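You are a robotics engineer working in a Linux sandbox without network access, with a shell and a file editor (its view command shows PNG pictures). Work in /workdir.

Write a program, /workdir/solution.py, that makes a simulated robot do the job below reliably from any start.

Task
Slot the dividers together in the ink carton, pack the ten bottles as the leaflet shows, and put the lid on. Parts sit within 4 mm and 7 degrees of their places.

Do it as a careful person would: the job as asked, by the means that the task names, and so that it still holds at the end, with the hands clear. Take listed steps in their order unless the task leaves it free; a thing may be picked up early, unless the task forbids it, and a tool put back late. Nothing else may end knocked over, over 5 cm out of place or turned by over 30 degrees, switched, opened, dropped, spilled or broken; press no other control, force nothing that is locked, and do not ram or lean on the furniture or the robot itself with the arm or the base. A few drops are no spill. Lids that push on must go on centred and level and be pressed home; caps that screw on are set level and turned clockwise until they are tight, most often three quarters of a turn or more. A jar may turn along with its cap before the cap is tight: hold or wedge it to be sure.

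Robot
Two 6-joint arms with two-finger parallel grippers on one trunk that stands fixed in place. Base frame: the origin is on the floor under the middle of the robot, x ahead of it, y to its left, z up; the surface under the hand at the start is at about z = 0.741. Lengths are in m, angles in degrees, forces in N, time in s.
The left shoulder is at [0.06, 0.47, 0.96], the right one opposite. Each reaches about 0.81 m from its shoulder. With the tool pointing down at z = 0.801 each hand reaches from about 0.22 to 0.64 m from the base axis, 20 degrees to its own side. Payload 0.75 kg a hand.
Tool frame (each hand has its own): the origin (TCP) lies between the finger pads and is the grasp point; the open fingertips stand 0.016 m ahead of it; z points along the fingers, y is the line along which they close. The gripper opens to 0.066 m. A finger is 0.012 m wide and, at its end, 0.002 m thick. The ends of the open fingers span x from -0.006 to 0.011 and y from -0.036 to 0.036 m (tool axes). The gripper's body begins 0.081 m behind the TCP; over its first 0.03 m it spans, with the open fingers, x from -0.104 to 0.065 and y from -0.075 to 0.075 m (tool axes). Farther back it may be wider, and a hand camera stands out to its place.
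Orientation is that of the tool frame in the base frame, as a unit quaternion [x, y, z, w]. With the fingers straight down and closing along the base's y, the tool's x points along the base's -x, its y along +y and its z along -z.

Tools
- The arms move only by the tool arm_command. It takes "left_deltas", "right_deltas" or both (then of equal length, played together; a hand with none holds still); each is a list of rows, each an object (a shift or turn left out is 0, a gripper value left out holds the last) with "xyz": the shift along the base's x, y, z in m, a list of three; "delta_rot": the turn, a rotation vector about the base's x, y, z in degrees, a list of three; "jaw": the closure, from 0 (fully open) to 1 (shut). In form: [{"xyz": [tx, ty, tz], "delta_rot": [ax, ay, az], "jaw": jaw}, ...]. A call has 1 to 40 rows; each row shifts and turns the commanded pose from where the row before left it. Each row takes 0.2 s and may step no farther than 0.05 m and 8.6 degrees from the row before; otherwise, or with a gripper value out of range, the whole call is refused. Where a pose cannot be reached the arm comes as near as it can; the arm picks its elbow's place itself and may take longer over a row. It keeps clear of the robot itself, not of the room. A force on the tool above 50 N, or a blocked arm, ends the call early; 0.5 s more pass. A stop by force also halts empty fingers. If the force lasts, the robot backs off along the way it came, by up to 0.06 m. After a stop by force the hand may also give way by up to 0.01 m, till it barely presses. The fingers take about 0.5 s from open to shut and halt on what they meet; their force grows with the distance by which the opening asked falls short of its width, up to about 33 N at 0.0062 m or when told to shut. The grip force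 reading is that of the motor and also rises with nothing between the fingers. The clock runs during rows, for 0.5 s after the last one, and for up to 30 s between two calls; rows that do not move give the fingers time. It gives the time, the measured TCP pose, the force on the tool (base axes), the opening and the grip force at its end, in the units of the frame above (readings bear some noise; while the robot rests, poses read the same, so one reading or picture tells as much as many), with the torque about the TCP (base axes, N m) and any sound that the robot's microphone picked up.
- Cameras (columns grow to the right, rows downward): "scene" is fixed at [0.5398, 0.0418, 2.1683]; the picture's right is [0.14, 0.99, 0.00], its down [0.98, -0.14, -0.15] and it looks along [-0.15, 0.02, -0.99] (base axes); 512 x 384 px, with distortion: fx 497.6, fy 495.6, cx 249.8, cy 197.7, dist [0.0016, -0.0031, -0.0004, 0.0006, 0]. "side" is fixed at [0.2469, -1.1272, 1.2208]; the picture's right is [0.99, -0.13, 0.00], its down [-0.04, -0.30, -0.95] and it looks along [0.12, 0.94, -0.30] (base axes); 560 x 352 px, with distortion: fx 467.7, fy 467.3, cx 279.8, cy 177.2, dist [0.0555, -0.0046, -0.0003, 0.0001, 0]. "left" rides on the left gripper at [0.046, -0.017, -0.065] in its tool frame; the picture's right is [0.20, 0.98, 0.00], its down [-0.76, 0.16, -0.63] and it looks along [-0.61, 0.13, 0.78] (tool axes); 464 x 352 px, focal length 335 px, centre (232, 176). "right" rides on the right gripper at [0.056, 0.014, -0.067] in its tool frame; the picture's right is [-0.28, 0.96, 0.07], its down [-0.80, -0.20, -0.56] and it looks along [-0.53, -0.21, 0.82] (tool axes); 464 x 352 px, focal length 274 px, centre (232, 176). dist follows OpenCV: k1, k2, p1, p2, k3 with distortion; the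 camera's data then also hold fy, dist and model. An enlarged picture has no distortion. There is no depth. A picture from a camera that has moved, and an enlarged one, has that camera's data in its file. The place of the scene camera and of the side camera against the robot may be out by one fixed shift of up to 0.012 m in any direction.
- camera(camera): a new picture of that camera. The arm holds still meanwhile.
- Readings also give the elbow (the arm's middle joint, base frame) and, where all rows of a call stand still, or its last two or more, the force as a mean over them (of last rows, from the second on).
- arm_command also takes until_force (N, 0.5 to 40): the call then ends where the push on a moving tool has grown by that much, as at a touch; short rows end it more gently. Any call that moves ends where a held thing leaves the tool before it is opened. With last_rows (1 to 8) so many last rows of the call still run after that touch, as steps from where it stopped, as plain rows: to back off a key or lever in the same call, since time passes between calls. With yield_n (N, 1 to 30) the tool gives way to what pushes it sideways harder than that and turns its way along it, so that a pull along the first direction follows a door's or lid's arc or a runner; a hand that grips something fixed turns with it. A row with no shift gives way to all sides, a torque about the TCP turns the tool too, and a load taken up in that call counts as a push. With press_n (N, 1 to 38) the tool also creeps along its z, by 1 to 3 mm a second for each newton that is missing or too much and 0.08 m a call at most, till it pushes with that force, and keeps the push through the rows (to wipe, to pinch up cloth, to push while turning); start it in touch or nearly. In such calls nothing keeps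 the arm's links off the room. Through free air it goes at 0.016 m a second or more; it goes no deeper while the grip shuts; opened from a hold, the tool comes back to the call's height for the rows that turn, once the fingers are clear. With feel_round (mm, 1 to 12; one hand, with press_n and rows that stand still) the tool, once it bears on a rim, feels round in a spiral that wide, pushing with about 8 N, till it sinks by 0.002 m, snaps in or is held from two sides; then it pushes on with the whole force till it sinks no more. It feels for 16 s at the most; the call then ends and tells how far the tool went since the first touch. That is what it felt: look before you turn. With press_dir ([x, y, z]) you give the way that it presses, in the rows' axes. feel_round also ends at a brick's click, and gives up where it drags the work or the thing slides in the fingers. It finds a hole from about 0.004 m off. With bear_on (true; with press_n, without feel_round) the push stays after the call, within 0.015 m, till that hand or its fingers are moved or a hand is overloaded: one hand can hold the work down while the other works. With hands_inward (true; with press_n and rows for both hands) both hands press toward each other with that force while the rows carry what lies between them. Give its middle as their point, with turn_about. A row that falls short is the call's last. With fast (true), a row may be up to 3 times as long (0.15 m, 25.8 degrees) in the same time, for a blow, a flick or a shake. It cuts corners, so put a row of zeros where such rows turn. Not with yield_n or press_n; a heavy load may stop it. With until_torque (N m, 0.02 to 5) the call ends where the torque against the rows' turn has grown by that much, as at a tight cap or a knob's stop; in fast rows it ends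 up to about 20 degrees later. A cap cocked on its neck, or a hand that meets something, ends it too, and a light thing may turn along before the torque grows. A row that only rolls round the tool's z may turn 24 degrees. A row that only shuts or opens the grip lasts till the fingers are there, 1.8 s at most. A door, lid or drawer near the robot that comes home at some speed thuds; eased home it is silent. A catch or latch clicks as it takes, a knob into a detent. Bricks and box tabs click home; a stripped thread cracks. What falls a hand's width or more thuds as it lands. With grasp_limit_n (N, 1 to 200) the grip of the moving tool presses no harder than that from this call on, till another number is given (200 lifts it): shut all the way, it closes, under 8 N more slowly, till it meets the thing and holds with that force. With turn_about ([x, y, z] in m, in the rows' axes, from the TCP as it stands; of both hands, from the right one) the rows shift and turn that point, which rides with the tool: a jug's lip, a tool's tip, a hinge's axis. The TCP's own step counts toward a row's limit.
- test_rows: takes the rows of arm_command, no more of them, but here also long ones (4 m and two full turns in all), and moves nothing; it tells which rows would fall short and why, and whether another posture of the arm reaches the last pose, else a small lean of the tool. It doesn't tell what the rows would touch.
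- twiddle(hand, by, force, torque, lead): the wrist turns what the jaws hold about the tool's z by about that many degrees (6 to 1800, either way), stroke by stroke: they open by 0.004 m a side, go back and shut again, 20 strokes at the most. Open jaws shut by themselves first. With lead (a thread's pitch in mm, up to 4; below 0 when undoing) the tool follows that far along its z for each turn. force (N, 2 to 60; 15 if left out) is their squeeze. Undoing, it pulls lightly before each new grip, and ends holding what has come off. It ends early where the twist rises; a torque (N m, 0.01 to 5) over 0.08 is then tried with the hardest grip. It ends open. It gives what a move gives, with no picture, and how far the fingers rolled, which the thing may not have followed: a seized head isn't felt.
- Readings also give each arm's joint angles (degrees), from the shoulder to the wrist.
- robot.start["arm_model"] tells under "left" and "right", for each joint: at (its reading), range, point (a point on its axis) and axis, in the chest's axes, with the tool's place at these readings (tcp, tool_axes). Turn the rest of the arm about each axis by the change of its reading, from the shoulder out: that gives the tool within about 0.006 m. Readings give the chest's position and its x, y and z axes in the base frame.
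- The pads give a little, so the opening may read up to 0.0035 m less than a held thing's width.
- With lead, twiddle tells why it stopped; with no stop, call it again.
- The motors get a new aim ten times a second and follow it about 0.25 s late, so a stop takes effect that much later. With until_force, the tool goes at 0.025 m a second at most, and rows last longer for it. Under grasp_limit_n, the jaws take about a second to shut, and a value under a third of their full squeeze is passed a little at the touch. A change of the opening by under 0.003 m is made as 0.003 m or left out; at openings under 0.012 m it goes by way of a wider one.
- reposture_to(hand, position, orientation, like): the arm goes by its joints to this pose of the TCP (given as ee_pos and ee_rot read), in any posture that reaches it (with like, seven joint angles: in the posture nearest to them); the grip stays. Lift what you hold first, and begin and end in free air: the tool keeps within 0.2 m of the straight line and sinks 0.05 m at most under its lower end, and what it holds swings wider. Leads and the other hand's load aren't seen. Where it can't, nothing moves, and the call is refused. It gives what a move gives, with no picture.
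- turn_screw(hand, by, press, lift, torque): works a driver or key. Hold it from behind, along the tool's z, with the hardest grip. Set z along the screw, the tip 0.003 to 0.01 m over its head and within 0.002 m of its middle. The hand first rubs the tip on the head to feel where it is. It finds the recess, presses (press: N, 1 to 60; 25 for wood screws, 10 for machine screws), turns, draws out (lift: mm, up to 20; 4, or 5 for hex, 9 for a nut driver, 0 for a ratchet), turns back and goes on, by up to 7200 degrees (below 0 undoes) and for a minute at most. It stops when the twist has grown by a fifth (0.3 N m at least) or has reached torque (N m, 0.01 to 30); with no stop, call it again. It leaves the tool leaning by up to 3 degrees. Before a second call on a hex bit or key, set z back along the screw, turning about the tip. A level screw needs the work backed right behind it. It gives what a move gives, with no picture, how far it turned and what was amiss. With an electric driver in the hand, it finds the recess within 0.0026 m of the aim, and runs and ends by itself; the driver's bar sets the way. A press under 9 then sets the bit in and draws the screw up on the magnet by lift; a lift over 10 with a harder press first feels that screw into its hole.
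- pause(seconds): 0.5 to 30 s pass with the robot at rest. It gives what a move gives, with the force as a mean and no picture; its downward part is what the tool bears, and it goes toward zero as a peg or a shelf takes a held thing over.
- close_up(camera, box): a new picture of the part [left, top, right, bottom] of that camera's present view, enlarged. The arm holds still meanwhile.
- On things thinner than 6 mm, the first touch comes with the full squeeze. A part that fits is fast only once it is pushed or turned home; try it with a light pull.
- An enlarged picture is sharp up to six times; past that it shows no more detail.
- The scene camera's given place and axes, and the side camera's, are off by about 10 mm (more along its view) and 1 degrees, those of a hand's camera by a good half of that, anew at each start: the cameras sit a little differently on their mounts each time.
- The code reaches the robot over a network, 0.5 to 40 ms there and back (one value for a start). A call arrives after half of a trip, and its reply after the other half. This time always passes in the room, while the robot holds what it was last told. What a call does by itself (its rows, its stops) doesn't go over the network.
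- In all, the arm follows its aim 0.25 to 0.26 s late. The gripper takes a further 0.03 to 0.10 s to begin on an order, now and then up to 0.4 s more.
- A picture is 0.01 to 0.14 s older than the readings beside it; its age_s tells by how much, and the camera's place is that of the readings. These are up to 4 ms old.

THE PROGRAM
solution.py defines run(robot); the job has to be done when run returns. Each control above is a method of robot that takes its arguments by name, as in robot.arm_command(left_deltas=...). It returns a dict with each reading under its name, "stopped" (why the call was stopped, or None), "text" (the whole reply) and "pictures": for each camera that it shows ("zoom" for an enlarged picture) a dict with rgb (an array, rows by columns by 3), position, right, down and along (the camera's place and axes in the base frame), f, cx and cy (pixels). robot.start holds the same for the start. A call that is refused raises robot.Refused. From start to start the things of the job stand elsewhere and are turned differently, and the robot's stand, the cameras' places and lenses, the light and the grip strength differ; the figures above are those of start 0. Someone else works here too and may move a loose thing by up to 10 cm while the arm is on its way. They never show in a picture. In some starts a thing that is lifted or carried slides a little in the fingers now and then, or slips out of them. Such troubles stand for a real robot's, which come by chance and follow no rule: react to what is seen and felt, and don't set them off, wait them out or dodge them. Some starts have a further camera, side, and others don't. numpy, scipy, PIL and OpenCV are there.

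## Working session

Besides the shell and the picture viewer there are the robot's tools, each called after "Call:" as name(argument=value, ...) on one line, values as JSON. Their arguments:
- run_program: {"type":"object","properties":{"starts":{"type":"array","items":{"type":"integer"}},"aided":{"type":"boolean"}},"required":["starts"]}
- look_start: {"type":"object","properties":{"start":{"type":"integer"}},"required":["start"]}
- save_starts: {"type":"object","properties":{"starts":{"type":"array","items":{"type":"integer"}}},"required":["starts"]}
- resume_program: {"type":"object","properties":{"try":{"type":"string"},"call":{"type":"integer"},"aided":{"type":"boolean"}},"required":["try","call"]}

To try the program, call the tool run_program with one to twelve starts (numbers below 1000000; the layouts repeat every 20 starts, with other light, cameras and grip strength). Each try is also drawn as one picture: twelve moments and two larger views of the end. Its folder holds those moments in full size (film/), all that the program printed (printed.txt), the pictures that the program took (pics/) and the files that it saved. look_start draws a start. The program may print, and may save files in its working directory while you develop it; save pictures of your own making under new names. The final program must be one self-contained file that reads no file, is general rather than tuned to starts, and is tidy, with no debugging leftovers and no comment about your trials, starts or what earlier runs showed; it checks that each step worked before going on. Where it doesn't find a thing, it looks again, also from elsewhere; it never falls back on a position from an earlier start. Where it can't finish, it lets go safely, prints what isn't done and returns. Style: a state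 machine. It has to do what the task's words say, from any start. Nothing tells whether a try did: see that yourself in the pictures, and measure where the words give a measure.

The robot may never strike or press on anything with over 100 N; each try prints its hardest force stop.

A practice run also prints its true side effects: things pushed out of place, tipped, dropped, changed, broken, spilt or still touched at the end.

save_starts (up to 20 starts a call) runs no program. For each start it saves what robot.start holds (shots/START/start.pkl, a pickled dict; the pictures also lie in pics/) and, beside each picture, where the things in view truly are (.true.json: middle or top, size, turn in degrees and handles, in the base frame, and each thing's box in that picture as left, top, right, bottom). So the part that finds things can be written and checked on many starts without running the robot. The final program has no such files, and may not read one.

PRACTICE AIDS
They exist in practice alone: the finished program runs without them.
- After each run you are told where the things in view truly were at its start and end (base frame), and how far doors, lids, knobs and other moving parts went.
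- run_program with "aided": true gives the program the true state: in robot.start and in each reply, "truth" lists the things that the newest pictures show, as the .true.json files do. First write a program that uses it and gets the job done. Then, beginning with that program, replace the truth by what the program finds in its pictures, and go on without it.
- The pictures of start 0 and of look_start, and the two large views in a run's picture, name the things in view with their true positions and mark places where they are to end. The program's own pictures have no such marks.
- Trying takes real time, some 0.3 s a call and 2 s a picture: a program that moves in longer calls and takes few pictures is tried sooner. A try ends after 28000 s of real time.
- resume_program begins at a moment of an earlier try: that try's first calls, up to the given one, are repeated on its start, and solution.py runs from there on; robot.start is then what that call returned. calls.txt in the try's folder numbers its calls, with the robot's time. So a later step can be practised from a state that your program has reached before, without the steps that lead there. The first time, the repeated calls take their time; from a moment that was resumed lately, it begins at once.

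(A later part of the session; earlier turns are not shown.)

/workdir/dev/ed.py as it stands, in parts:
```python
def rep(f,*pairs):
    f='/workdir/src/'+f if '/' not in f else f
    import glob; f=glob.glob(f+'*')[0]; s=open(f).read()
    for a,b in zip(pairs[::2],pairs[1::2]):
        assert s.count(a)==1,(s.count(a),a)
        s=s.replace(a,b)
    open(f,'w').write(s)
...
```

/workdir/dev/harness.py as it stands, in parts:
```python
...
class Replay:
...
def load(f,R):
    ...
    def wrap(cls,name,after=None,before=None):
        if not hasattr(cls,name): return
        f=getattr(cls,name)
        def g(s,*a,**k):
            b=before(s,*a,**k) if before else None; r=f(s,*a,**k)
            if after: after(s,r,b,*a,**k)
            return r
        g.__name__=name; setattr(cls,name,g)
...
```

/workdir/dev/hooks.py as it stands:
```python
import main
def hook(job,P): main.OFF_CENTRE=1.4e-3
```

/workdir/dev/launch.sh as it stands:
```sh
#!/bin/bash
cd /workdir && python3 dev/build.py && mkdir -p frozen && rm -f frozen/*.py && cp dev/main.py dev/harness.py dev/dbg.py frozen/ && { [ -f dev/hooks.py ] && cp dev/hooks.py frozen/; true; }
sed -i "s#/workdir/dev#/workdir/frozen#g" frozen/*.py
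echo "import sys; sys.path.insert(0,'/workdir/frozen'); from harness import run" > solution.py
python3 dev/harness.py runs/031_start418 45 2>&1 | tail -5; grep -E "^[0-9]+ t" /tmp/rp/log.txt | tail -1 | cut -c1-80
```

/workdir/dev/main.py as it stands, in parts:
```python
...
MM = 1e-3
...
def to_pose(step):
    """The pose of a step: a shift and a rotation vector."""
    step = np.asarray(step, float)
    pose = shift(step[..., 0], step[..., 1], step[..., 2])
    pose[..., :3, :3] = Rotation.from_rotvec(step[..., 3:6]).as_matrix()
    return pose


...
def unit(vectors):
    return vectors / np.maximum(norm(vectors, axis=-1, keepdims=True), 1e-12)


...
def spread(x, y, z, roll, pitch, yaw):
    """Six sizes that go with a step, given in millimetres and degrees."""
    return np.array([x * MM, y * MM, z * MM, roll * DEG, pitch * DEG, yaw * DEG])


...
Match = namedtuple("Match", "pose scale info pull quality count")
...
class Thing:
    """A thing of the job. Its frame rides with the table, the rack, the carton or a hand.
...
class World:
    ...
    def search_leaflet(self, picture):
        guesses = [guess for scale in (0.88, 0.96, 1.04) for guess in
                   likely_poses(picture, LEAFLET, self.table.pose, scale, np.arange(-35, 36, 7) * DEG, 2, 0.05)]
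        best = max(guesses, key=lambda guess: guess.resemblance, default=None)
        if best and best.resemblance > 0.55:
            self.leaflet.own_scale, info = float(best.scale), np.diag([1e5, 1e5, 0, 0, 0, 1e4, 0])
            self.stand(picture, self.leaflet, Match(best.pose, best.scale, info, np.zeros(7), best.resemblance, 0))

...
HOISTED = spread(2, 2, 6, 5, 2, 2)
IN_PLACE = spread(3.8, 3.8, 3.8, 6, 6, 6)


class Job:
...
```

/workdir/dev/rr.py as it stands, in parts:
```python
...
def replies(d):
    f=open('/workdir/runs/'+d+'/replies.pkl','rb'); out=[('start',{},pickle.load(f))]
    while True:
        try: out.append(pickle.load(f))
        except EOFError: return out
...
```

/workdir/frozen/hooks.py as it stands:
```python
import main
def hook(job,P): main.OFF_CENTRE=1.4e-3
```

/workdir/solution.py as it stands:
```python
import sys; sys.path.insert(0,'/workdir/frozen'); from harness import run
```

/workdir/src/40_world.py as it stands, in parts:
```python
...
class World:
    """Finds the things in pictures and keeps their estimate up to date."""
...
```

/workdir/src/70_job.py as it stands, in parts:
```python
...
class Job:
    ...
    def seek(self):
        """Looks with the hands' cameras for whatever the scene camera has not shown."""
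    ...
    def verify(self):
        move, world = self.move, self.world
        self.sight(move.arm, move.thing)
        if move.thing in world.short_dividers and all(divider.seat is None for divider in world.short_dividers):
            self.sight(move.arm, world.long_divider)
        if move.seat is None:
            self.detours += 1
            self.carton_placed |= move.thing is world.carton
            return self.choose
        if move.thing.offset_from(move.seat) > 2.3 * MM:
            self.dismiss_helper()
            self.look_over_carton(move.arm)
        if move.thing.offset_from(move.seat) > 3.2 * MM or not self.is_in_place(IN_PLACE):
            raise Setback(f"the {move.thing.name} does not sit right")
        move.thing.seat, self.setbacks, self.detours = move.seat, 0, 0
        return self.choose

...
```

```bash
cd /workdir && cat src/30_vision*; cat dev/harness.py; cat dev/ed.py dev/lg.py dev/tr.py dev/ck.py
```

```text
# -------------------------------------------------------------------------------------- vision

RANDOM = np.random.default_rng(0)
HALF_HIDDEN_MATCH, SURE_MATCH = 0.36, 0.58
GOOD_RESEMBLANCE = 0.3
COLOURS = INKS + ("white", "brown", "table")

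Guess = namedtuple("Guess", "resemblance pose scale")
Match = namedtuple("Match", "pose scale info pull quality count")


def tone_of(rgb):
    return np.log(rgb + 6)


def rate_colours(tone, table):
    """How surely pixels have each of the COLOURS, given their tone and that of the table."""
    red, green, blue = np.moveaxis(tone - table, -1, 0)
    redness, blueness = tone[..., 0] - tone[..., 1], tone[..., 2] - tone[..., 1]
    warmth = redness - blueness
    is_grey = ramp(np.abs(warmth), 0.42, 0.28)
    is_red = ramp(redness + 0.5 * np.minimum(blueness, 0), 0.3, 0.5)
    is_blue = ramp(blueness, 0.2, 0.35) * ramp(warmth, -0.25, -0.45)
    is_black = is_grey * ramp(red - green, 0.05, 0.13) * ramp(green, 0.3, 0.05)
    is_white = is_grey * ramp(red - green, 0.04, 0.1) * ramp(np.minimum(red, blue + 0.1), 0.1, 0.25)
    is_brown = (ramp(red - green, 0.15, 0.3) * ramp(warmth, 0.1, 0.25)
                * (1 - is_red) * (1 - is_white * ramp(green, 0.2, 0.4)))
    is_table = ramp(red - green, 0.13, 0.06) * ramp(np.abs(blue - green), 0.2, 0.1) * ramp(green, -1.2, -0.8)
    return np.stack([is_red, is_blue, is_black, is_white, is_brown, is_table], axis=-1)


class Picture:
    """An undistorted picture, the camera's frame, and which pixels the robot leaves clear."""

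    def __init__(self, shot, frame):
        self.frame, self.f = frame, shot["f"]
        self.centre = np.array([shot["cx"], shot["cy"]]) - 0.5
        self.rgb = cv2.GaussianBlur(np.asarray(shot["rgb"], np.float32), (0, 0), 0.6)
        self.clear = np.pad(np.ones(np.subtract(self.rgb.shape[:2], 6), np.uint8), 3)
        self.ratings = None

    def project(self, points):
        """Pixels of points that are given in the camera's frame."""
        return self.centre + self.f * points[..., :2] / np.maximum(points[..., 2:], 1e-4)

    def lookup(self, layer, pixels):
        column, row = np.moveaxis(np.rint(pixels).astype(int), -1, 0)
        return layer[row.clip(0, layer.shape[0] - 1), column.clip(0, layer.shape[1] - 1)]

    def cover(self, points, margin):
        """Marks the convex hull of these points of the base frame as hidden."""
        points = carry(inv(self.frame.pose), points)
        points = (points[points[:, 2] > 2 * MM, None] + margin * radials(6)).reshape(-1, 3)
        if len(points):
            cv2.fillConvexPoly(self.clear, cv2.convexHull(self.project(points).astype(np.int32)), 0)

    def classify(self, table_height):
        """Rates each pixel for each colour of the job, taking the table's own colour as the reference."""
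        smooth = cv2.GaussianBlur(self.rgb, (0, 0), 0.8)
        spots = np.column_stack(grid(np.arange(0.3, 0.6, 0.01), np.arange(-0.55, 0.6, 0.01), table_height))
        pixels = self.project(carry(inv(self.frame.pose), spots))
        samples = self.lookup(smooth, pixels)[self.lookup(self.clear, pixels) > 0]
        tones = tone_of(samples if len(samples) >= 50 else smooth[self.clear > 0][::20])
        greenness = tones[:, 1] - tones[:, 0]
        table = np.median(tones[greenness >= np.median(greenness)], axis=0)
        self.ratings = piecemeal(lambda rgb: np.uint8(255 * rate_colours(tone_of(rgb), table)), smooth, 50)
        self.ratings[self.clear == 0] = round(255 * 0.3)

    def rating(self, colour, points):
        """How surely points that are given in the camera's frame have this colour."""
        return self.lookup(self.ratings[..., COLOURS.index(colour)], self.project(points)) / 255

    def resemblance(self, shape, poses):
        """How well the colours speak for the shape at each of these poses; 1 at best."""
        poses, total = inv(self.frame.pose) @ poses, 0
        for colour, weight, pairs in shape.probes:
            seen = [self.rating(colour, carry(poses, points)) for points in pairs]
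            total = total + weight * np.minimum(*seen).mean(axis=-1)
        return total

    def edges_across(self, pixels, normals, signs, reach):
        """The clearest edges within reach along each normal: their offsets and strengths (n, k)."""
        steps = np.arange(-reach - 1, reach + 1.5, 0.5)
        strip = 0
        for aside in (-1.2, 0, 1.2):
            spots = (pixels + aside * normals[:, ::-1] * [1, -1])[:, None] + steps[:, None] * normals[:, None]
            strip = strip + cv2.remap(self.rgb, spots.astype(np.float32), None, cv2.INTER_CUBIC) / 3
        slope = strip[:, 2:] - strip[:, :-2]
        size = norm(slope, axis=2)
        before, here, after = size[:, :-2], size[:, 1:-1], size[:, 2:]
        contrast = here / (strip[:, 2:-2].mean(axis=2) + 40)
        strength = contrast ** 2 / (contrast ** 2 + 0.04 ** 2) * (here > before) * (here >= after)
        strength *= np.where(slope[:, 1:-1] @ [1, -0.4, 0] * signs[:, None] < 0, 0.3, 1)
        strength *= self.lookup(self.clear, spots[:, 2:-2])
        strength *= np.sqrt(here / (cv2.dilate(here, np.ones((1, 13), np.uint8)) + 1e-6))
        offsets = steps[2:-2] + 0.25 * (before - after) / np.minimum(before - 2 * here + after, -1e-6)
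        best = np.argsort(-strength, axis=1)[:, :3 + reach // 5]
        return np.take_along_axis(offsets, best, 1).clip(-99, 99), np.take_along_axis(strength, best, 1)


class Outline:
    """The edge points of a shape that a picture should show, and how they move with the shape."""

    def __init__(self, picture, shape, pose, scale, others):
        camera = picture.frame.pose
        seen = inv(camera) @ pose
        points, tangent, face, other_face, lit, radius = np.split(shape.edges, [3, 6, 9, 12, 13], axis=1)
        to_eye = inv(seen)[:3, 3] / scale - points
        across = np.cross(tangent, to_eye)
        nearness = radius / np.maximum(norm(across, axis=1, keepdims=True), 1e-6)
        points = points + radius * (np.sqrt(np.maximum(1 - nearness ** 2, 0)) * unit(across)
                                    + nearness * np.cross(unit(across), tangent))
        facing = np.maximum(np.sum(face * to_eye, axis=1), np.sum(other_face * to_eye, axis=1))
        spots = carry(seen, scale * points)
        keep = np.flatnonzero((facing > 0) & (np.abs(nearness[:, 0]) < 0.8) & (spots[:, 2] > 0.02)
                              & (norm(across, axis=1) > 0.2 * norm(to_eye, axis=1))
                              & (picture.lookup(picture.clear, picture.project(spots)) > 0))
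        keep = keep[~hidden_by([], shape.drums, inv(seen)[:3, 3] / scale, points[keep], -0.3 * MM)]
        for other_shape, other_pose in others:
            if len(keep):
                back = inv(other_pose)
                keep = keep[~hidden_by(other_shape.boxes, other_shape.drums, (back @ camera)[:3, 3],
                                       carry(back @ pose, scale * points[keep]), 1.2 * MM)]
        points, spots, turned = points[keep], spots[keep], seen[:3, :3]
        self.pixels = picture.project(spots)
        self.per_metre = picture.f / spots[:, 2]
        plane = np.cross(spots, tangent[keep] @ turned.T)
        plane /= np.maximum(norm(plane[:, :2], axis=1, keepdims=True), 1e-12)
        self.normals = plane[:, :2]
        gradient = self.per_metre[:, None] * plane @ turned
        self.jacobian = np.column_stack([gradient, np.cross(scale * points, gradient),
                                         np.sum(points * gradient, axis=1)])
        self.signs = (-np.sign(np.sum(gradient * other_face[keep], axis=1)) * lit[keep, 0]
                      * (np.sum(face * to_eye, axis=1)[keep] > 0))


def closest_edges(offsets, strengths, expected, width):
    """For each outline point, the offset of the edge that suits it best, and how well it does."""
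    suits = strengths * np.exp(-0.5 * ((offsets - expected[:, None]) / width[:, None]) ** 2)
    rows, best = np.arange(len(suits)), suits.argmax(axis=1)
    return offsets[rows, best], suits[rows, best]


def anneal(score, count, first=600, later=150, rounds=9):
    """Maximises score(guesses, width) over vectors of standard normal unknowns, coarse to fine."""
    guesses = np.vstack([np.zeros(count), 1.2 * RANDOM.standard_normal((first, count))])
    for width in 0.5 * 0.65 ** np.arange(rounds):
        elite = guesses[np.argsort(-score(guesses, width))[:12]]
        parents = elite[RANDOM.integers(12, size=(3, later))]
        guesses = np.vstack([elite, parents[0] + 0.5 * (parents[1] - parents[2])
                             + 0.6 * width * RANDOM.standard_normal((later, count))])
    return elite[0]


def match_outline(picture, shape, pose, scale, cov, others):
    """Fits a shape to a picture's edges; cov is the doubt about its pose (as own step) and scale.

    Returns a Match, or None if too little of the shape is in view.
    """
    root, guess = root_of(cov), np.zeros(7)
    for first in (True, False, False):
        step = root @ guess
        outline = Outline(picture, shape, pose @ to_pose(step), scale + step[6], others)
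        count = len(outline.pixels)
        if count < 25:
            return None
        moves = outline.jacobian @ root
        doubt = norm(moves, axis=1)
        noise = np.hypot(0.35, 0.15 * MM * outline.per_metre)
        reach = int(np.clip(3 * np.percentile(doubt, 90), 4, 50)) if first else 5
        offsets, strengths = picture.edges_across(outline.pixels, outline.normals, outline.signs, reach)
        offsets += (moves @ guess)[:, None]
        if first:
            few = slice(None, None, 1 + count // 160)

            def score(guesses, width):
                miss = offsets[few] - (guesses @ moves[few].T)[..., None]
                suits = strengths[few] / (1 + (miss / np.hypot(2 * noise, 0.5 * width * doubt)[few, None]) ** 2)
                return suits.max(axis=2).mean(axis=1) - 0.004 * np.sum(guesses ** 2, axis=1)

            guess = anneal(score, 7, *((600, 150) if reach > 5 else (60, 30, 4)))
        for width in (4, 3, 2, 2):
            found, suits = closest_edges(offsets, strengths, moves @ guess, width * noise)
            weights = suits / noise ** 2 / (2 + count / 30)
            guess = np.linalg.solve(moves.T * weights @ moves + np.eye(7), moves.T @ (weights * found))
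    weighted = outline.jacobian.T * weights
    step = root @ guess
    return Match(pose @ to_pose(step), scale + step[6], weighted @ outline.jacobian,
                 weighted @ (found - moves @ guess), suits.mean(), count)


def likely_poses(picture, shape, table, scale, yaws, count, scale_doubt=0.0):
    """The most promising distinct Guesses at where on the table a shape stands, best first."""
    pitch = 0.006 if len(yaws) == 1 else 0.015
    places = table @ shift(*grid(np.arange(0.12, 0.92, pitch), np.arange(-0.8, 0.85, pitch)))
    colour, _, pairs = shape.probes[0]
    seen = inv(picture.frame.pose) @ places
    shares = piecemeal(lambda part: np.mean(picture.rating(colour, carry(part, pairs[1, ::3])) > 0.5, 1), seen, 4000)
    places = places[shares > 0.1]
    if not len(places):
        return []
    scores = np.array([picture.resemblance(shape, places @ turn("z", yaw) @ stretch(scale)) for yaw in yaws])
    poses, scores = places @ turn("z", yaws[scores.argmax(axis=0)]), scores.max(axis=0)
    sigma, found = np.array([pitch, pitch, 6 * DEG * (len(yaws) > 1), scale_doubt]), []
    while len(found) < count and scores.max() > 0.1:
        seed = poses[scores.argmax()]

        def guess(unknowns):
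            x, y, yaw, growth = (unknowns * sigma).T
            pose = seed @ shift(x, y) @ turn("z", yaw)
            return Guess(picture.resemblance(shape, pose @ stretch(scale + growth)), pose, scale + growth)

        found.append(guess(anneal(lambda unknowns, _: guess(unknowns).resemblance, 4, 300, 100, 7)))
        scores[norm(poses[:, :2, 3] - seed[:2, 3], axis=1) < 4.5 * pitch] = 0
    return sorted(found, key=lambda entry: -entry.resemblance)


def stitch(whole, tiles):
    """One large shot out of enlarged tiles, each brought to the brightness of the whole view."""
    zoom = tiles[0]["f"] / whole["f"]
    rough = cv2.resize(np.uint8(whole["rgb"]), None, fx=zoom, fy=zoom)
    large = {"rgb": rough.copy(), "f": tiles[0]["f"], "cx": zoom * whole["cx"], "cy": zoom * whole["cy"]}
    for tile in tiles:
        k, rgb = large["f"] / tile["f"], np.uint8(tile["rgb"])
        warp = np.array([[k, 0, large["cx"] - 0.5 - k * (tile["cx"] - 0.5)],
                         [0, k, large["cy"] - 0.5 - k * (tile["cy"] - 0.5)]])
        inner = np.pad(np.ones(np.subtract(rgb.shape[:2], 4), np.uint8), 2)
        inside = cv2.warpAffine(inner, warp, rough.shape[1::-1], flags=cv2.INTER_NEAREST) > 0
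        pixels = cv2.warpAffine(rgb, warp, rough.shape[1::-1], flags=cv2.INTER_CUBIC)[inside]
        large["rgb"][inside] = np.rint(pixels * rough[inside].mean(axis=0) / pixels.mean(axis=0)).clip(max=255)
    return large
import os; os.environ['OMP_NUM_THREADS']=os.environ['OPENBLAS_NUM_THREADS']='1'
import sys,re,glob,pickle,time,traceback; sys.path[:0]=['/workdir/dev','/workdir']
from dbg import *
np.set_printoptions(precision=1,suppress=True,linewidth=200,floatmode='fixed')
U=spread(1,1,1,1,1,1)
class Done(BaseException): pass
Handling.__new__.__defaults__=(BETWEEN_PADS,)
class Rec:
    def __init__(s,robot): s.r=robot; s.start=robot.start; s.Refused=robot.Refused; s.f=open('replies.pkl','wb'); pickle.dump(robot.start,s.f); s.n=0; s.t=0; s.truth=[]; s.last={}
    def __getattr__(s,name):
        def call(**kw):
            r=getattr(s.r,name)(**kw); pickle.dump((name,kw,r),s.f); s.f.flush(); s.n+=1; s.t=r.get('time',s.t); s.truth=r.get('truth',[])
            if 'time' in r: s.last=r
            return r
        return call
class Replay:
    class Refused(Exception): pass
    def __init__(s,d,upto=1e9): s.f=open(d+'/replies.pkl','rb'); s.start=pickle.load(s.f); s.n=0; s.t=0; s.truth=[]; s.upto=upto; s.last={}
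    def __getattr__(s,name):
        def call(**kw):
            try: n,k,r=pickle.load(s.f)
            except EOFError: raise Done
            if n!=name or s.n>=s.upto or k.get('camera')!=kw.get('camera'): raise Done
            s.n+=1; s.t=r.get('time',s.t); s.truth=r.get('truth',[])
            if 'time' in r: s.last=r
            return r
        return call
def shapes():
    d={k:v for k,v in vars(main).items() if isinstance(v,Shape)}; d.update(BOTTLES); d.update({'f'+k:v for k,v in FALLEN_BOTTLES.items()}); return d
def save(job,R,state,out):
    os.makedirs(out+'/ck',exist_ok=True); f=out+'/ck/%03d_%.1f_%s.pkl'%(R.n,R.t,state)
    if glob.glob(out+'/ck/%03d_*'%R.n): return
    names={id(v):k for k,v in shapes().items()}
    class Pk(pickle.Pickler):
        def persistent_id(s,o): return 'robot' if o is R else names.get(id(o)) or ('none' if isinstance(o,Picture) and job.calibrated else None)
    with open(f,'wb') as h: pickle.dump((R.n,state,[R.last.get(s+'_ee_pos') for s in('left','right')],vars(R).get('origin')),h); Pk(h).dump(job)
def load(f,R):
    S=shapes()
    class Un(pickle.Unpickler):
        def persistent_load(s,p): return R if p=='robot' else S.get(p)
    h=open(f,'rb'); R.n,state,_,origin=pickle.load(h); R.origin=origin or os.path.abspath(os.path.dirname(f)+'/..')
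    R.last=R.start; R.t=R.start['time']; R.start=pickle.load(open(R.origin+'/replies.pkl','rb')); job=Un(h).load(); fresh=Job(R)
    for a,b in [(job,fresh),(job.world,fresh.world),(job.cameras,fresh.cameras),(job.planner,fresh.planner),*zip(job.arms,fresh.arms),*zip(job.world.things,fresh.world.things)]:
        for k,v in vars(b).items(): vars(a).setdefault(k,v)
    return job,state
def find_ck(start):
    for f in sorted(glob.glob('/workdir/runs/*/ck/*.pkl'),key=lambda f:(abs(float(os.path.basename(f).split('_')[1])-start['time']),f))[:60]:
        pos=pickle.load(open(f,'rb'))[2]
        if pos[0] is not None and norm(np.subtract(pos,[start[s+'_ee_pos'] for s in('left','right')]))<.002: return f
    raise RuntimeError('no checkpoint')
def go(R,out='.',show=(),hook=None,ck=None,keep=None):
    first=None
    if R.start.get('time',0)>0 and not ck: ck=find_ck(R.start); print('resumed',ck)
    if ck: job,first=load(ck,R)
    else: job=Job(R)
    log=open(out+'/log.txt','w'); w=job.world; P=lambda *a: print(re.sub(r'(?<=\S) +',' ',' '.join(map(str,a))).replace('[ ','[').replace('-0.0','0').replace('.0 ',' ').replace('.0]',']'),file=log,flush=True); pend=[]
    os.makedirs(out+'/ov',exist_ok=True)
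    def flush():
        for n,p,bad in pend:
            if bad or n in show: cv2.imwrite(out+'/ov/%03d.png'%n,overlay(w,p,k=2 if p.rgb.shape[1]<700 else 1))
        pend.clear()
    def wrap(cls,name,after=None,before=None):
        if not hasattr(cls,name): return
        f=getattr(cls,name)
        def g(s,*a,**k):
            b=before(s,*a,**k) if before else None; r=f(s,*a,**k)
            if after: after(s,r,b,*a,**k)
            return r
        g.__name__=name; setattr(cls,name,g)
    def rel(t):
        m=job.move; T=m.base.pose@m.place; e=step_between(T,t.pose); C=m.base.pose[:3,:3].T; s='est %s'%(np.r_[C@e[:3],C@e[3:]]/U)
        c=[u for u in R.truth if 'carton' in u['name']]; us=[u for u in R.truth if u['name'].split()[-1]==t.name.split()[-1]]
        if c and us and m.seat is not None:
            h=us[0]['size'][2]/2; u=min(us,key=lambda u:norm(u['centre']-(t.pose@shift(z=h))[:3,3]-(c[0]['centre']-(w.carton.pose@shift(z=.031))[:3,3])))
            s+=' true-est %s tilt %s'%((C@(np.subtract(u['centre'],c[0]['centre'])-((t.pose@w.sized(z=(BOTTLE_HEIGHT if 'bottle' in t.name else CARD_HEIGHT)/2))-w.carton.pose@w.sized(z=CARTON_SIZE[2]/2))[:3,3]))*1000,u['tilt'])
        return s
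    for name,f in list(vars(Job).items()):
        if name in 'review choose_stray recentre choose_work_place take_up straighten ease put_back pull_rack steady choose_first_short stand_up survey seek calibrate choose inspect grasp carry align lower back_off release verify recover finish press give_up read_leaflet look_closer place_carton final_check set_down'.split():
            def aft(s,r,b,name=name):
                flush(); m=s.move; x=''
                if name.startswith('choose') and m and r in(s.inspect,s.steady): x='%s %s cost %.1f at %s -> %s %s q %s'%(m.arm.side,m.thing.name,m.cost,m.thing.pose[:2,3]*1000,'seat' if m.seat is not None else 'table',np.r_[m.place[:2,3]*1000,yaw_of(m.place)/DEG],m.arm.joints.reading_for(m.base.pose@m.place@m.grip)/DEG)+' tilt %.0f'%(180-tilt_of(m.grip)/DEG)
                if name in ('straighten','stand_up','align','lower','verify','press'): x=rel(m.thing)
                if name=='survey': x='missing %s %s'%([t.name for t in w.things if not t.found],s.inks)
                if name=='calibrate': x='L %.1f '%(w.scale*220)+' '.join(str(w.belief.mean[A.joints.span]/DEG) for A in s.arms)
                P('%d t%.0f %s>%s %s'%(R.n,R.t,name.upper(),getattr(r,'__name__',r),x))
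            wrap(Job,name,aft,lambda s,name=name: keep and save(s,R,name,keep))
    wrap(Cameras,'develop',lambda s,r,b,*a,**k: pend.append([R.n,r,False]))
    last=[None]
    wrap(World,'match',lambda s,r,b,*a,**k: last.__setitem__(0,r))
    def meas(s,r,b,p,t,*a,**k):
        m=last[0]
        if m:
            J=s.relation(p,t); P('    see',R.n,t.name,'q%.2f n%d'%(r or m.quality,m.count),to_step(inv(b)@inv(p.frame.pose)@t.pose)/U,'sd',np.sqrt(np.abs(np.diag(J@s.belief.cov@J.T)))[:6]/U,'' if r else 'FAIL')
            if not r and pend: pend[-1][2]=True
    for nm in ('measure','measure_afresh'): wrap(World,nm,meas,lambda s,p,t,*a,**k: inv(p.frame.pose)@t.pose)
    wrap(World,'learn_camera',lambda s,r,b,*a: P('  learnt',R.n,r))
    wrap(World,'align',lambda s,r,b,*a: P('  attempt',R.n))
    wrap(Arm,'drive',lambda s,r,b,*a,**k: P('      mv',R.n,s.side[0],s.pose[:3,3]*1000,'off',step_between(s.intent,s.pose)/U,'lead',(s.wish+s.sag+s.heading*slack(s.wish)-s.joints.reading)/DEG,''.join('-0+'[int(np.sign(h))+1] for h in s.heading),'gap %.1f'%(s.gap*1000),'F',np.array(R.last[s.side+'_force'])),lambda *a,**k: flush())
    main.print=lambda *a: (P('PRINT',R.n,*a),print(R.n,*a))
    if hook: hook(job,P)
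    try: job.run(*([getattr(job,first)] if first else [job.survey]))
    except Done: pass
    except Exception: P(traceback.format_exc()); print(traceback.format_exc()[-600:])
    flush(); return job
try: from hooks import hook
except ImportError: hook=None
def run(robot):
    R=Rec(robot); t=time.process_time(); job=go(R,keep='.',hook=hook); w=job.world
    print('packed',sum(t.seat is not None for t in w.things),'cpu %.0f'%(time.process_time()-t))
    for cam in ('side','scene'):
        if cam in robot.start['pictures']:
            c=robot.start['pictures'][cam]; d=raised(w.carton.pose,.05)[:3,3]-c['position']; z=d@c['along']; H,W=c['rgb'].shape[:2]
            u=c['cx']+c['f']*(d@c['right'])/z; v=c['cy']+c['f']*(d@c['down'])/z; k=.17*c['f']/z
            robot.close_up(camera=cam,box=[max(0,int(u-k)),max(0,int(v-k*.7)),min(W,int(u+k)),min(H,int(v+k*.7))])
if __name__=='__main__':
    os.makedirs('/tmp/rp',exist_ok=True); show=[int(x) for x in sys.argv[2:]]
    go(Replay(sys.argv[1],max(show) if show else 1e9),'/tmp/rp',show,keep=sys.argv[1] if os.environ.get('KEEP') else None)
def rep(f,*pairs):
    f='/workdir/src/'+f if '/' not in f else f
    import glob; f=glob.glob(f+'*')[0]; s=open(f).read()
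    for a,b in zip(pairs[::2],pairs[1::2]):
        assert s.count(a)==1,(s.count(a),a)
        s=s.replace(a,b)
    open(f,'w').write(s)
def between(f,a,b,new):
    import glob; f=glob.glob('/workdir/src/'+f+'*')[0]; s=open(f).read()
    i=s.index(a); j=s.index(b,i) if b else len(s)
    open(f,'w').write(s[:i]+new+s[j:])
import sys,glob,re
d=glob.glob('/workdir/runs/'+sys.argv[1]+'*')[0]; a,b=int(sys.argv[2]),int(sys.argv[3]); skip=sys.argv[4] if len(sys.argv)>4 else None
for l in open(d+'/log.txt'):
    m=re.search(r'\d+',l)
    if m and a<=int(m[0])<=b and not (skip and re.search(skip,l)): print(re.sub(r' lead \[.*?\]','',l.strip())[:170])
import pickle,sys,glob
d=glob.glob('/workdir/runs/'+sys.argv[1]+'*')[0]; a,b=int(sys.argv[2]),int(sys.argv[3]); names=sys.argv[4:]
f=open(d+'/replies.pkl','rb'); s=pickle.load(f); n=0; last=None
if s['time']>0: n=int(sorted(glob.glob(d+'/ck/*'))[0].split('/')[-1][:3])
while True:
    try: name,kw,r=pickle.load(f)
    except EOFError: break
    n+=1
    if a<=n<=b:
        x=[(u['name'][:8],[round(c*1000) for c in u['centre']],u.get('tilt')) for u in r.get('truth',[]) if any(k in u['name'] for k in names)]
        extra={k:v for k,v in r.items() if 'sound' in k}
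        if x!=last or extra: print(n,x,extra or '')
        last=x
import build; build.build()
from harness import *
def at(run,n):
    d=glob.glob('/workdir/runs/'+run+'*')[0]; R=Replay(d); cks=sorted(glob.glob(d+'/ck/*'),key=lambda f:int(os.path.basename(f).split('_')[0]))
    num=lambda f:int(os.path.basename(f).split('_')[0])
    f=[c for c in cks if num(c)<=n][-1]
    for _ in range(num(f)-(num(cks[0]) if R.start['time']>0 else 0)): pickle.load(R.f)
    job,state=load(f,R); return job,R,state
```

```bash
cd /workdir/dev && rm -f hooks.py; python3 tr.py 036_start614 1 190 carton | head -40; python3 lg.py 036_start614 55 125 'mv' | head -70
```

```text
1 [('ink cart', [446, 28, 768], 0)] 
63 [('ink cart', [433, 85, 768], 0)] 
65 [('ink cart', [429, 104, 768], 0)] 
70 [('ink cart', [433, 103, 768], 0)] 
71 [('ink cart', [432, 103, 790], 0)] 
72 [('ink cart', [431, 100, 871], 0)] 
73 [('ink cart', [419, 61, 866], 1)] 
74 [('ink cart', [420, 59, 797], 1)] 
75 [('ink cart', [421, 59, 779], 1)] 
76 [('ink cart', [421, 60, 773], 1)] 
77 [('ink cart', [420, 60, 769], 0)] 
78 [('ink cart', [420, 61, 768], 0)] 
102 [('ink cart', [420, 60, 768], 0)] 
103 [('ink cart', [420, 60, 769], 0)] 
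104 [('ink cart', [420, 60, 769], 1)] 
105 [('ink cart', [419, 60, 772], 2)] 
106 [('ink cart', [418, 59, 776], 4)] 
107 [('ink cart', [419, 59, 768], 0)] 
117 [('ink cart', [419, 58, 768], 0)] 
118 [('ink cart', [418, 58, 770], 1)] 
120 [('ink cart', [417, 58, 772], 2)] 
121 [('ink cart', [418, 57, 768], 0)] 
181 [('ink cart', [418, 56, 768], 0)] 
see 56 blue bottle q0.89 n134 [0 0 0.1 0 -0.1 0] sd [0.2 0.1 0.3 0.1 0.2 0.3]
57 t133 ALIGN>lower est [-0.6 -0.2 4.6 0 0 0]
58 t134 LOWER>release est [0.5 -0.3 1 0.1 -0.1 0]
61 t138 RELEASE>verify
see 62 blue bottle q0.88 n178 [0.5 1.3 0.1 0 0 0] sd [0.2 0.1 0.3 0.1 0.1 1.8]
62 t138 VERIFY>choose est [0.9 0.5 0 0 0 0.1]
62 t138 CHOOSE>choose_work_place
62 t138 CHOOSE_WORK_PLACE>inspect right carton cost 1 at [440.6 26.9] -> table [350 20 30] q [65.6 49.5 65.2 -13.4 50.8 45.1] tilt 20
see 64 carton q0.70 n369 [1.6 -7.7 0.1 0 0 -0.1] sd [1 0.1 0.2 0.1 0.1 0.1]
64 t141 INSPECT>grasp
70 t148 GRASP>take_up
72 t150 TAKE_UP>carry
73 t154 CARRY>align
76 t158 ALIGN>lower est [-0.1 -0.3 7.1 -0.2 0.1 0.1]
78 t159 LOWER>release est [-0.1 0.8 1.6 0.1 0 0.2]
81 t163 RELEASE>verify
see 82 carton q0.68 n364 [0.8 0.5 -0.1 0 0 0.1] sd [0.8 0.1 0.2 0.1 0.1 0.1]
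82 t163 VERIFY>choose est [-0.2 0.9 0 0 0 0]
82 t163 CHOOSE>inspect left long divider cost 0.7 at [397 357.2] -> seat [0 0 0] q [-54.2 47.9 66.4 -4.9 66.7 -81] tilt 0
see 85 rack q0.78 n75 [0.7 -0.5 -0.2 0 0 0] sd [0.2 0.1 0.3 0.1 0.1 0.1]
see 85 long divider q0.77 n445 [-0.3 0.1 0.1 0 0 0] sd [0.2 0.2 0.3 0.2 0.2 0.1]
see 85 short divider q0.96 n57 [0 0 0 -0.1 0 0] sd [0.6 0.5 0.4 0.5 0.2 0.2]
see 85 short divider q0.91 n147 [0.5 -0.2 0.1 -0.4 0 0] sd [0.3 0.2 0.4 0.2 0.2 0.1]
see 85 long divider q0.77 n505 [-0.1 0 0.1 0 0 0] sd [0.2 0.2 0.3 0.2 0.2 0.1]
85 t175 INSPECT>pull_rack
85 t175 PULL_RACK>grasp
90 t180 GRASP>take_up
see 92 rack q0.84 n33 [-0.4 0 1.3 -0.6 -2 -0.3] sd [0.9 2 1.6 1.5 0.6 0.8]
93 t183 TAKE_UP>carry
94 t187 CARRY>align
see 95 long divider q0.75 n193 [1.6 0 0.5 0 0.1 0.2] sd [0.4 0.1 0.5 0.1 0.5 0.2]
see 98 long divider q0.77 n152 [0 0 0 0 0 0] sd [0.4 0.1 0.5 0.1 0.5 0.2]
see 98 carton q0.87 n135 [0 0.5 0.2 0 0 0] sd [1.8 0.1 0.2 0.1 0.1 0.2]
99 t191 ALIGN>lower est [-0.1 -0.3 63.2 0 0 -17] true-est [-74.3 -0.6 0.9] tilt 1
106 t209 LOWER>back_off est [-0.7 -1.6 50.6 -0.3 0 -17.2] true-est [-73.8 0.6 -7.5] tilt 10
107 t211 BACK_OFF>carry
108 t212 CARRY>align
see 109 long divider q0.72 n148 [-6.4 -0.1 0.9 -0.1 10 0] sd [0.5 0.1 0.5 0.1 0.6 0.2]
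see 112 long divider q0.74 n144 [0.1 0 0 0 -0.1 0] sd [0.5 0.1 0.5 0.1 0.6 0.2]
see 112 carton q0.93 n130 [0.1 0 0.1 0 0 -0.8] sd [2.3 0.1 0.2 0.1 0.1 0.1]
114 t216 ALIGN>lower est [-0.2 0.8 64.2 0.2 0 -16.8] true-est [-73.3 -0.9 -0.1] tilt 0
120 t231 LOWER>back_off est [0.7 -1.4 51.6 -0.2 -0.3 -16.9] true-est [-72.3 0.1 -3.5] tilt 8
121 t233 BACK_OFF>carry
122 t234 CARRY>align
see 123 long divider q0.64 n138 [-4.8 -0.1 0.9 -0.1 7.8 -0.1] sd [0.6 0.1 0.5 0.1 0.7 0.2]
```

```bash
cd /workdir && sed -n 280,325p src/50_arm*
```

```text
    def park(self):
        """Goes to the robot's side, clear of the other arm and of the scene camera's view."""
        side = np.sign(SHOULDERS[self.side][1, 3])
        goal = shift(0.22, 0.68 * side, 1.03) @ turn("z", 0.9 * side) @ POINTING_DOWN
        if norm(step_between(self.pose, goal)[:3]) > 0.06:
            self.travel(goal, room=0.04)

    def set_gap(self, gap, force=200, rest=1):
        self.drive([], gap=gap, rest=1 + rest, grasp_limit_n=force)

    def viewpoint(self, place, distance=0.2, tilt=0.0, swerve=0.0, roll=0.0):
        """A pose from which the camera sees a place past the fingers, as near to the wish as may be."""
        farther, tilts, share = grid((0, 0.04, 0.08, 0.14, 0.22), np.arange(-20, 61, 10) * DEG, (1, 0.6, 0.2))
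        poses = (shift(*place[:3, 3]) @ turn("z", self.bearing(place)) @ turn("y", -tilts)
                 @ turn("x", swerve * share) @ POINTING_DOWN @ turn("z", roll * share)
                 @ shift(0.36 * (distance + farther) - 0.03, 0, -distance - farther))
        cost = (self.strain(poses) + 8 * farther + 2 * np.abs(tilts - tilt) + 2 * (1 - share)
                + np.where(self.elbow_room(poses, self.world.solids()) > 0.05, 0, np.inf))
        return poses[cost.argmin()] if np.isfinite(cost.min()) else None


class Cameras:
    """Takes pictures, with the robot's own parts marked in them."""

    def __init__(self, robot, world, arms):
        self.robot, self.world, self.arms = robot, world, arms
        self.scene = Frame(world.belief, None, camera_pose(robot.start["pictures"]["scene"]),
                           spread(12, 12, 20, 1, 1, 1))

    def shot(self, camera, left=0.0, top=0.0, part=1.0):
        """An enlarged part of a camera's view, given in shares of its width and height."""
        height, width = self.robot.start["pictures"][camera]["rgb"].shape[:2]
        box = [round(left * width), round(top * height), round((left + part) * width), round((top + part) * height)]
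        return self.robot.close_up(camera=camera, box=box)["pictures"]["zoom"]

    def develop(self, shot, frame):
        picture = Picture(shot, frame)
        for arm in self.arms:
            doubt = np.sqrt(np.diag(self.world.belief.cov)[arm.camera.span][:3].max())
            for hull in arm.fingers() + ([] if frame is arm.camera else arm.hulls()):
                picture.cover(hull, 1.2 * MM + 1.5 * doubt)
        return picture

    def from_hand(self, arm, with_fingers=False):
        shot = self.shot(arm.side)
```

```bash
cd /workdir/dev && export OMP_NUM_THREADS=1 && cat qs.py; cat build.py; ls ../runs | tail -30; du -sh ../runs; df -h /workdir | tail -1
```

```text
import glob,re,sys,collections,numpy as np
Q=collections.defaultdict(list)
for a in sys.argv[1:]:
  for d in glob.glob('/workdir/runs/'+a+'*'):
    pend=[]; cur=''
    for l in open(d+'/log.txt'):
        m=re.match(r'\s*see (\d+) (.*) q(\S+) n(\d+)',l)
        if m: pend.append((m[2],float(m[3]),int(m[4]),d[-3:]+':'+m[1]))
        m=re.match(r'\d+ t\d+ ([A-Z_]+)>',l)
        if m:
            for n,q,c,w in pend:
                if m[1]!='CALIBRATE': Q[(re.sub('(red|blue|black) ','',n),m[1], 'own' if n==cur else '')].append((q,c,w))
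            pend=[]
            m=re.search(r'>(inspect|steady) \w+ (.*) cost',l)
            if m: cur=m[2]
for k in sorted(Q):
    v=sorted(Q[k]); q=np.array([x[0] for x in v])
    if len(v)>=5: print('%-32s %4d'%(' '.join(k),len(v)),(100*np.percentile(q,[0,1,5,25,50,75])).astype(int),' '.join('%s(%.0f,n%d)'%(w,100*q,c) for q,c,w in v[:3]))
import glob
def build():
    s=''.join(open(f).read() for f in sorted(glob.glob('/workdir/src/*.py')))
    open('/workdir/dev/main.py','w').write(s); return s
if __name__=='__main__': print(len(build().split('\n')),'lines')
032_start519
033_start205
033_start300
033_start301
033_start406
034_start205
034_start300
034_start301
035_start600
035_start601
035_start602
035_start605
035_start608
035_start609
035_start611
035_start613
035_start614
035_start615
035_start616
035_start617
036_start609
036_start614
036_start616
036_start703
036_start704
036_start706
036_start707
036_start710
036_start718
036_start719
14G	../runs
/dev/vda        252G   16G   67G  19% /
```

```bash
cd /workdir/dev && export OMP_NUM_THREADS=1 && python3 - <<'E'
from ed import *
rep('30','''    step = root @ guess
    return Match(pose @ to_pose(step), scale + step[6], weighted @ outline.jacobian,
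                 weighted @ (found - moves @ guess), suits.mean(), count)''','''    step = root @ guess
    sides = unit(outline.jacobian[:, :2]) ** 2
    return Match(pose @ to_pose(step), scale + step[6], weighted @ outline.jacobian,
                 weighted @ (found - moves @ guess), suits.mean(), (count, sides.sum(axis=0), suits @ sides))''')
E
cat > wk.py <<'E'
from ck import *
out=[]
def one(d):
    f=open(d+'/replies.pkl','rb'); pickle.load(f); pos=[f.tell()]
    while True:
        try: pickle.load(f); pos.append(f.tell())
        except EOFError: break
    for c in sorted(glob.glob(d+'/ck/*')):
        st=c.split('_',3)[-1][:-4] if 0 else re.sub(r'^\d+_[\d.]+_','',os.path.basename(c))[:-4]
        if st not in ('inspect','verify','align','survey','straighten','stand_up','steady') or os.path.basename(c).startswith('000'): continue
        R=Replay(d); job,state=load(c,R); R.f.seek(pos[R.n]); cur[:]=[d[-3:],R,state,job]
        try: getattr(job,state)()
        except (Done,Setback): pass
cur=[]
ab=World.absorb
def absorb(s,p,t,m):
    if isinstance(m.count,tuple): out.append((cur[0],cur[1].n,cur[2],t.name,cur[3].move is not None and cur[3].move.thing is t,m.quality,*m.count))
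    return ab(s,p,t,m)
World.absorb=absorb
for a in sys.argv[2:]: one(glob.glob('/workdir/runs/'+a+'*')[0])
pickle.dump(out,open(sys.argv[1],'wb'))
E
python3 build.py; (timeout 570 python3 wk.py /tmp/wk1.pkl 036_start614 036_start703 036_start704 036_start706 036_start609 & sleep 3; timeout 570 python3 wk.py /tmp/wk2.pkl 036_start707 036_start710 036_start718 036_start719 036_start616; wait); ls -la /tmp/wk*
```

```text
2271 lines
-rw-r--r-- 1 agent agent 229981 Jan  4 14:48 /tmp/wk1.pkl
-rw-r--r-- 1 agent agent 209917 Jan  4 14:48 /tmp/wk2.pkl
```

```bash
cd /workdir/dev && cat > wk2.py <<'E'
import pickle,numpy as np,collections,re
o=pickle.load(open('/tmp/wk1.pkl','rb'))+pickle.load(open('/tmp/wk2.pkl','rb'))
Q=collections.defaultdict(list)
for run,n,st,name,own,q,c,w,s in o:
    d=(s+10*q)/(w+10); k=d.argmin()
    Q[(re.sub('(red|blue|black) ','',name),st if name in('carton','lid','rack') else '',own)].append((d[k],q,w[0],w[1],k,run,n))
for k in sorted(Q):
    v=sorted(Q[k]); 
    print('%-28s %4d'%(' '.join(map(str,k)),len(v)),(100*np.percentile([x[0] for x in v],[1,5,50])).astype(int),'wx',np.percentile([x[2] for x in v],[0,10,50]).astype(int),' '.join('%s:%d(%.0f/%.0f,%s%d)'%(x[5],x[6],100*x[0],100*x[1],'xy'[x[4]],x[2+x[4]]) for x in v[:4]))
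E
python3 wk2.py
```

```text
bottle  False                 840 [66 72 83] wx [ 3 21 42] 710:617(55/58,y67) 704:654(57/59,y13) 707:467(61/69,y6) 609:510(62/66,x13)
bottle  True                  397 [66 72 83] wx [32 36 50] 710:551(53/59,x53) 710:755(54/60,x46) 710:773(65/67,x57) 710:617(67/69,x51)
carton align False            166 [56 62 85] wx [ 0  0 41] 710:666(47/51,x1) 703:752(56/64,x15) 706:508(56/70,x29) 706:814(57/59,y281)
carton stand_up False          18 [73 73 84] wx [0 0 0] 703:94(74/88,x26) 707:108(74/74,x0) 710:142(74/83,x39) 710:154(76/86,x39)
carton straighten False        20 [58 79 91] wx [0 0 0] 614:177(53/76,x5) 707:88(81/81,y165) 706:85(84/84,x0) 707:86(86/86,x0)
carton survey False             6 [ 5  5 80] wx [174 177 187] 614:161(5/50,x192) 614:141(5/50,x192) 616:682(78/82,x174) 704:517(83/87,x192)
carton verify False           208 [61 70 84] wx [ 1 18 59] 710:755(59/73,x16) 703:627(61/79,x28) 703:586(62/79,x28) 703:606(63/80,x28)
carton verify True             10 [21 44 81] wx [56 59 65] 614:82(15/67,x87) 707:62(81/87,x64) 719:63(81/86,x60) 706:61(82/91,x66)
lid align True                 40 [63 67 80] wx [ 0  0 45] 616:700(63/70,y262) 616:696(65/69,y285) 609:609(68/68,y104) 710:818(71/76,y225)
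lid survey False                5 [89 89 90] wx [133 133 149] 704:517(89/91,x149) 710:786(91/93,x158) 710:740(91/93,x158) 614:161(92/92,y450)
lid survey True                 1 [95 95 95] wx [135 135 135] 616:682(95/95,x135)
lid verify True                10 [84 85 89] wx [50 50 50] 719:684(85/86,x50) 707:679(86/87,x50) 718:645(87/87,y252) 614:769(89/90,x50)
long divider  False           313 [59 67 84] wx [ 0  9 22] 710:242(51/66,x34) 707:355(58/73,x19) 616:490(58/78,x10) 707:660(59/75,x9)
long divider  True             83 [46 51 66] wx [13 18 26] 707:97(47/66,x36) 614:163(47/52,x18) 614:177(47/66,x13) 614:166(47/51,x17)
rack inspect False             20 [63 67 77] wx [ 73 104 123] 609:152(62/67,x118) 707:124(68/72,x150) 616:133(69/76,x105) 719:166(70/75,x110)
rack survey False               6 [82 82 85] wx [135 136 210] 616:682(82/86,y103) 614:141(84/86,x138) 614:161(84/87,x135) 710:786(88/89,x213)
short divider  False          785 [65 77 92] wx [ 0  4 10] 616:490(41/66,x9) 706:739(47/77,x19) 707:440(61/77,x44) 710:814(63/66,y4)
short divider  True           176 [67 71 88] wx [ 2  9 18] 710:242(56/58,x95) 707:247(65/68,x8) 707:198(68/69,y89) 707:250(70/73,x9)
```

```bash
cd /workdir/dev && export OMP_NUM_THREADS=1 && python3 - <<'E'
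from ed import *
rep('30','''    sides = unit(outline.jacobian[:, :2]) ** 2
    return Match(pose @ to_pose(step), scale + step[6], weighted @ outline.jacobian,
                 weighted @ (found - moves @ guess), suits.mean(), (count, sides.sum(axis=0), suits @ sides))''',
'''    return Match(pose @ to_pose(step), scale + step[6], weighted @ outline.jacobian,
                 weighted @ (found - moves @ guess), quality_of(outline, suits), count)''',
'''def anneal(score''','''def quality_of(outline, suits):
    """How well the edges suit on the whole. Fitting sides do not make up for missing ends."""
    directions = unit(outline.jacobian[:, :2]) ** 2
    by_direction = (suits @ directions + 10 * suits.mean()) / (directions.sum(axis=0) + 10)
    return min(suits.mean(), by_direction.min() + 0.2)


def anneal(score''')
E
grep -n "\.count\b" ../src/*; cd .. && dev/launch.sh
```

```text
2277 lines
44 t128 INSPECT>grasp 
```

```bash
cd /workdir/dev && export OMP_NUM_THREADS=1 && python3 - <<'E'
from ed import *
rep('30','"pose scale info pull quality count"','"pose scale info pull quality"','quality_of(outline, suits), count)','quality_of(outline, suits))')
rep('40','best.resemblance, 0))','best.resemblance))')
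rep('70','''IN_PLACE = spread(3.8, 3.8, 3.8, 6, 6, 6)
''','''IN_PLACE = spread(3.8, 3.8, 3.8, 6, 6, 6)
DOUBTFUL_OFFSET, WORST_OFFSET = 2.3 * MM, 3.2 * MM
''','> 2.3 * MM:','> DOUBTFUL_OFFSET:','> 3.2 * MM or','> WORST_OFFSET or')
rep('/workdir/dev/harness.py',"(r or m.quality,m.count)","(r or m.quality,last[1])","    last=[None]\n","    last=[None,0]\n    wrap(Outline,'__init__',lambda s,*a,**k: last.__setitem__(1,len(s.pixels)))\n")
E
cat > hooks.py <<'E'
import main,sys,os
def hook(job,P):
    w=job.world; k=int(abs(job.robot.start['left_ee_pos'][0])*1e4)%4; P('0 t0 MODE',k); print('mode',k)
    plan=[{0,7},{1,9},{3,'review'},{14,15}][k]; f=main.Thing.offset_from; cnt={}
    def off(s,place):
        who=sys._getframe(1).f_code.co_name; n=sum(t.seat is not None for t in w.things)
        key='review' if who=='review' else n if who=='verify' else None
        if key in plan:
            cnt[key]=cnt.get(key,0)+1
            if cnt[key]<=(1 if key=='review' else 2): return .005
        return f(s,place)
    main.Thing.offset_from=off
E
cd .. && dev/launch.sh
```

```text
2278 lines
44 t128 INSPECT>grasp 
```

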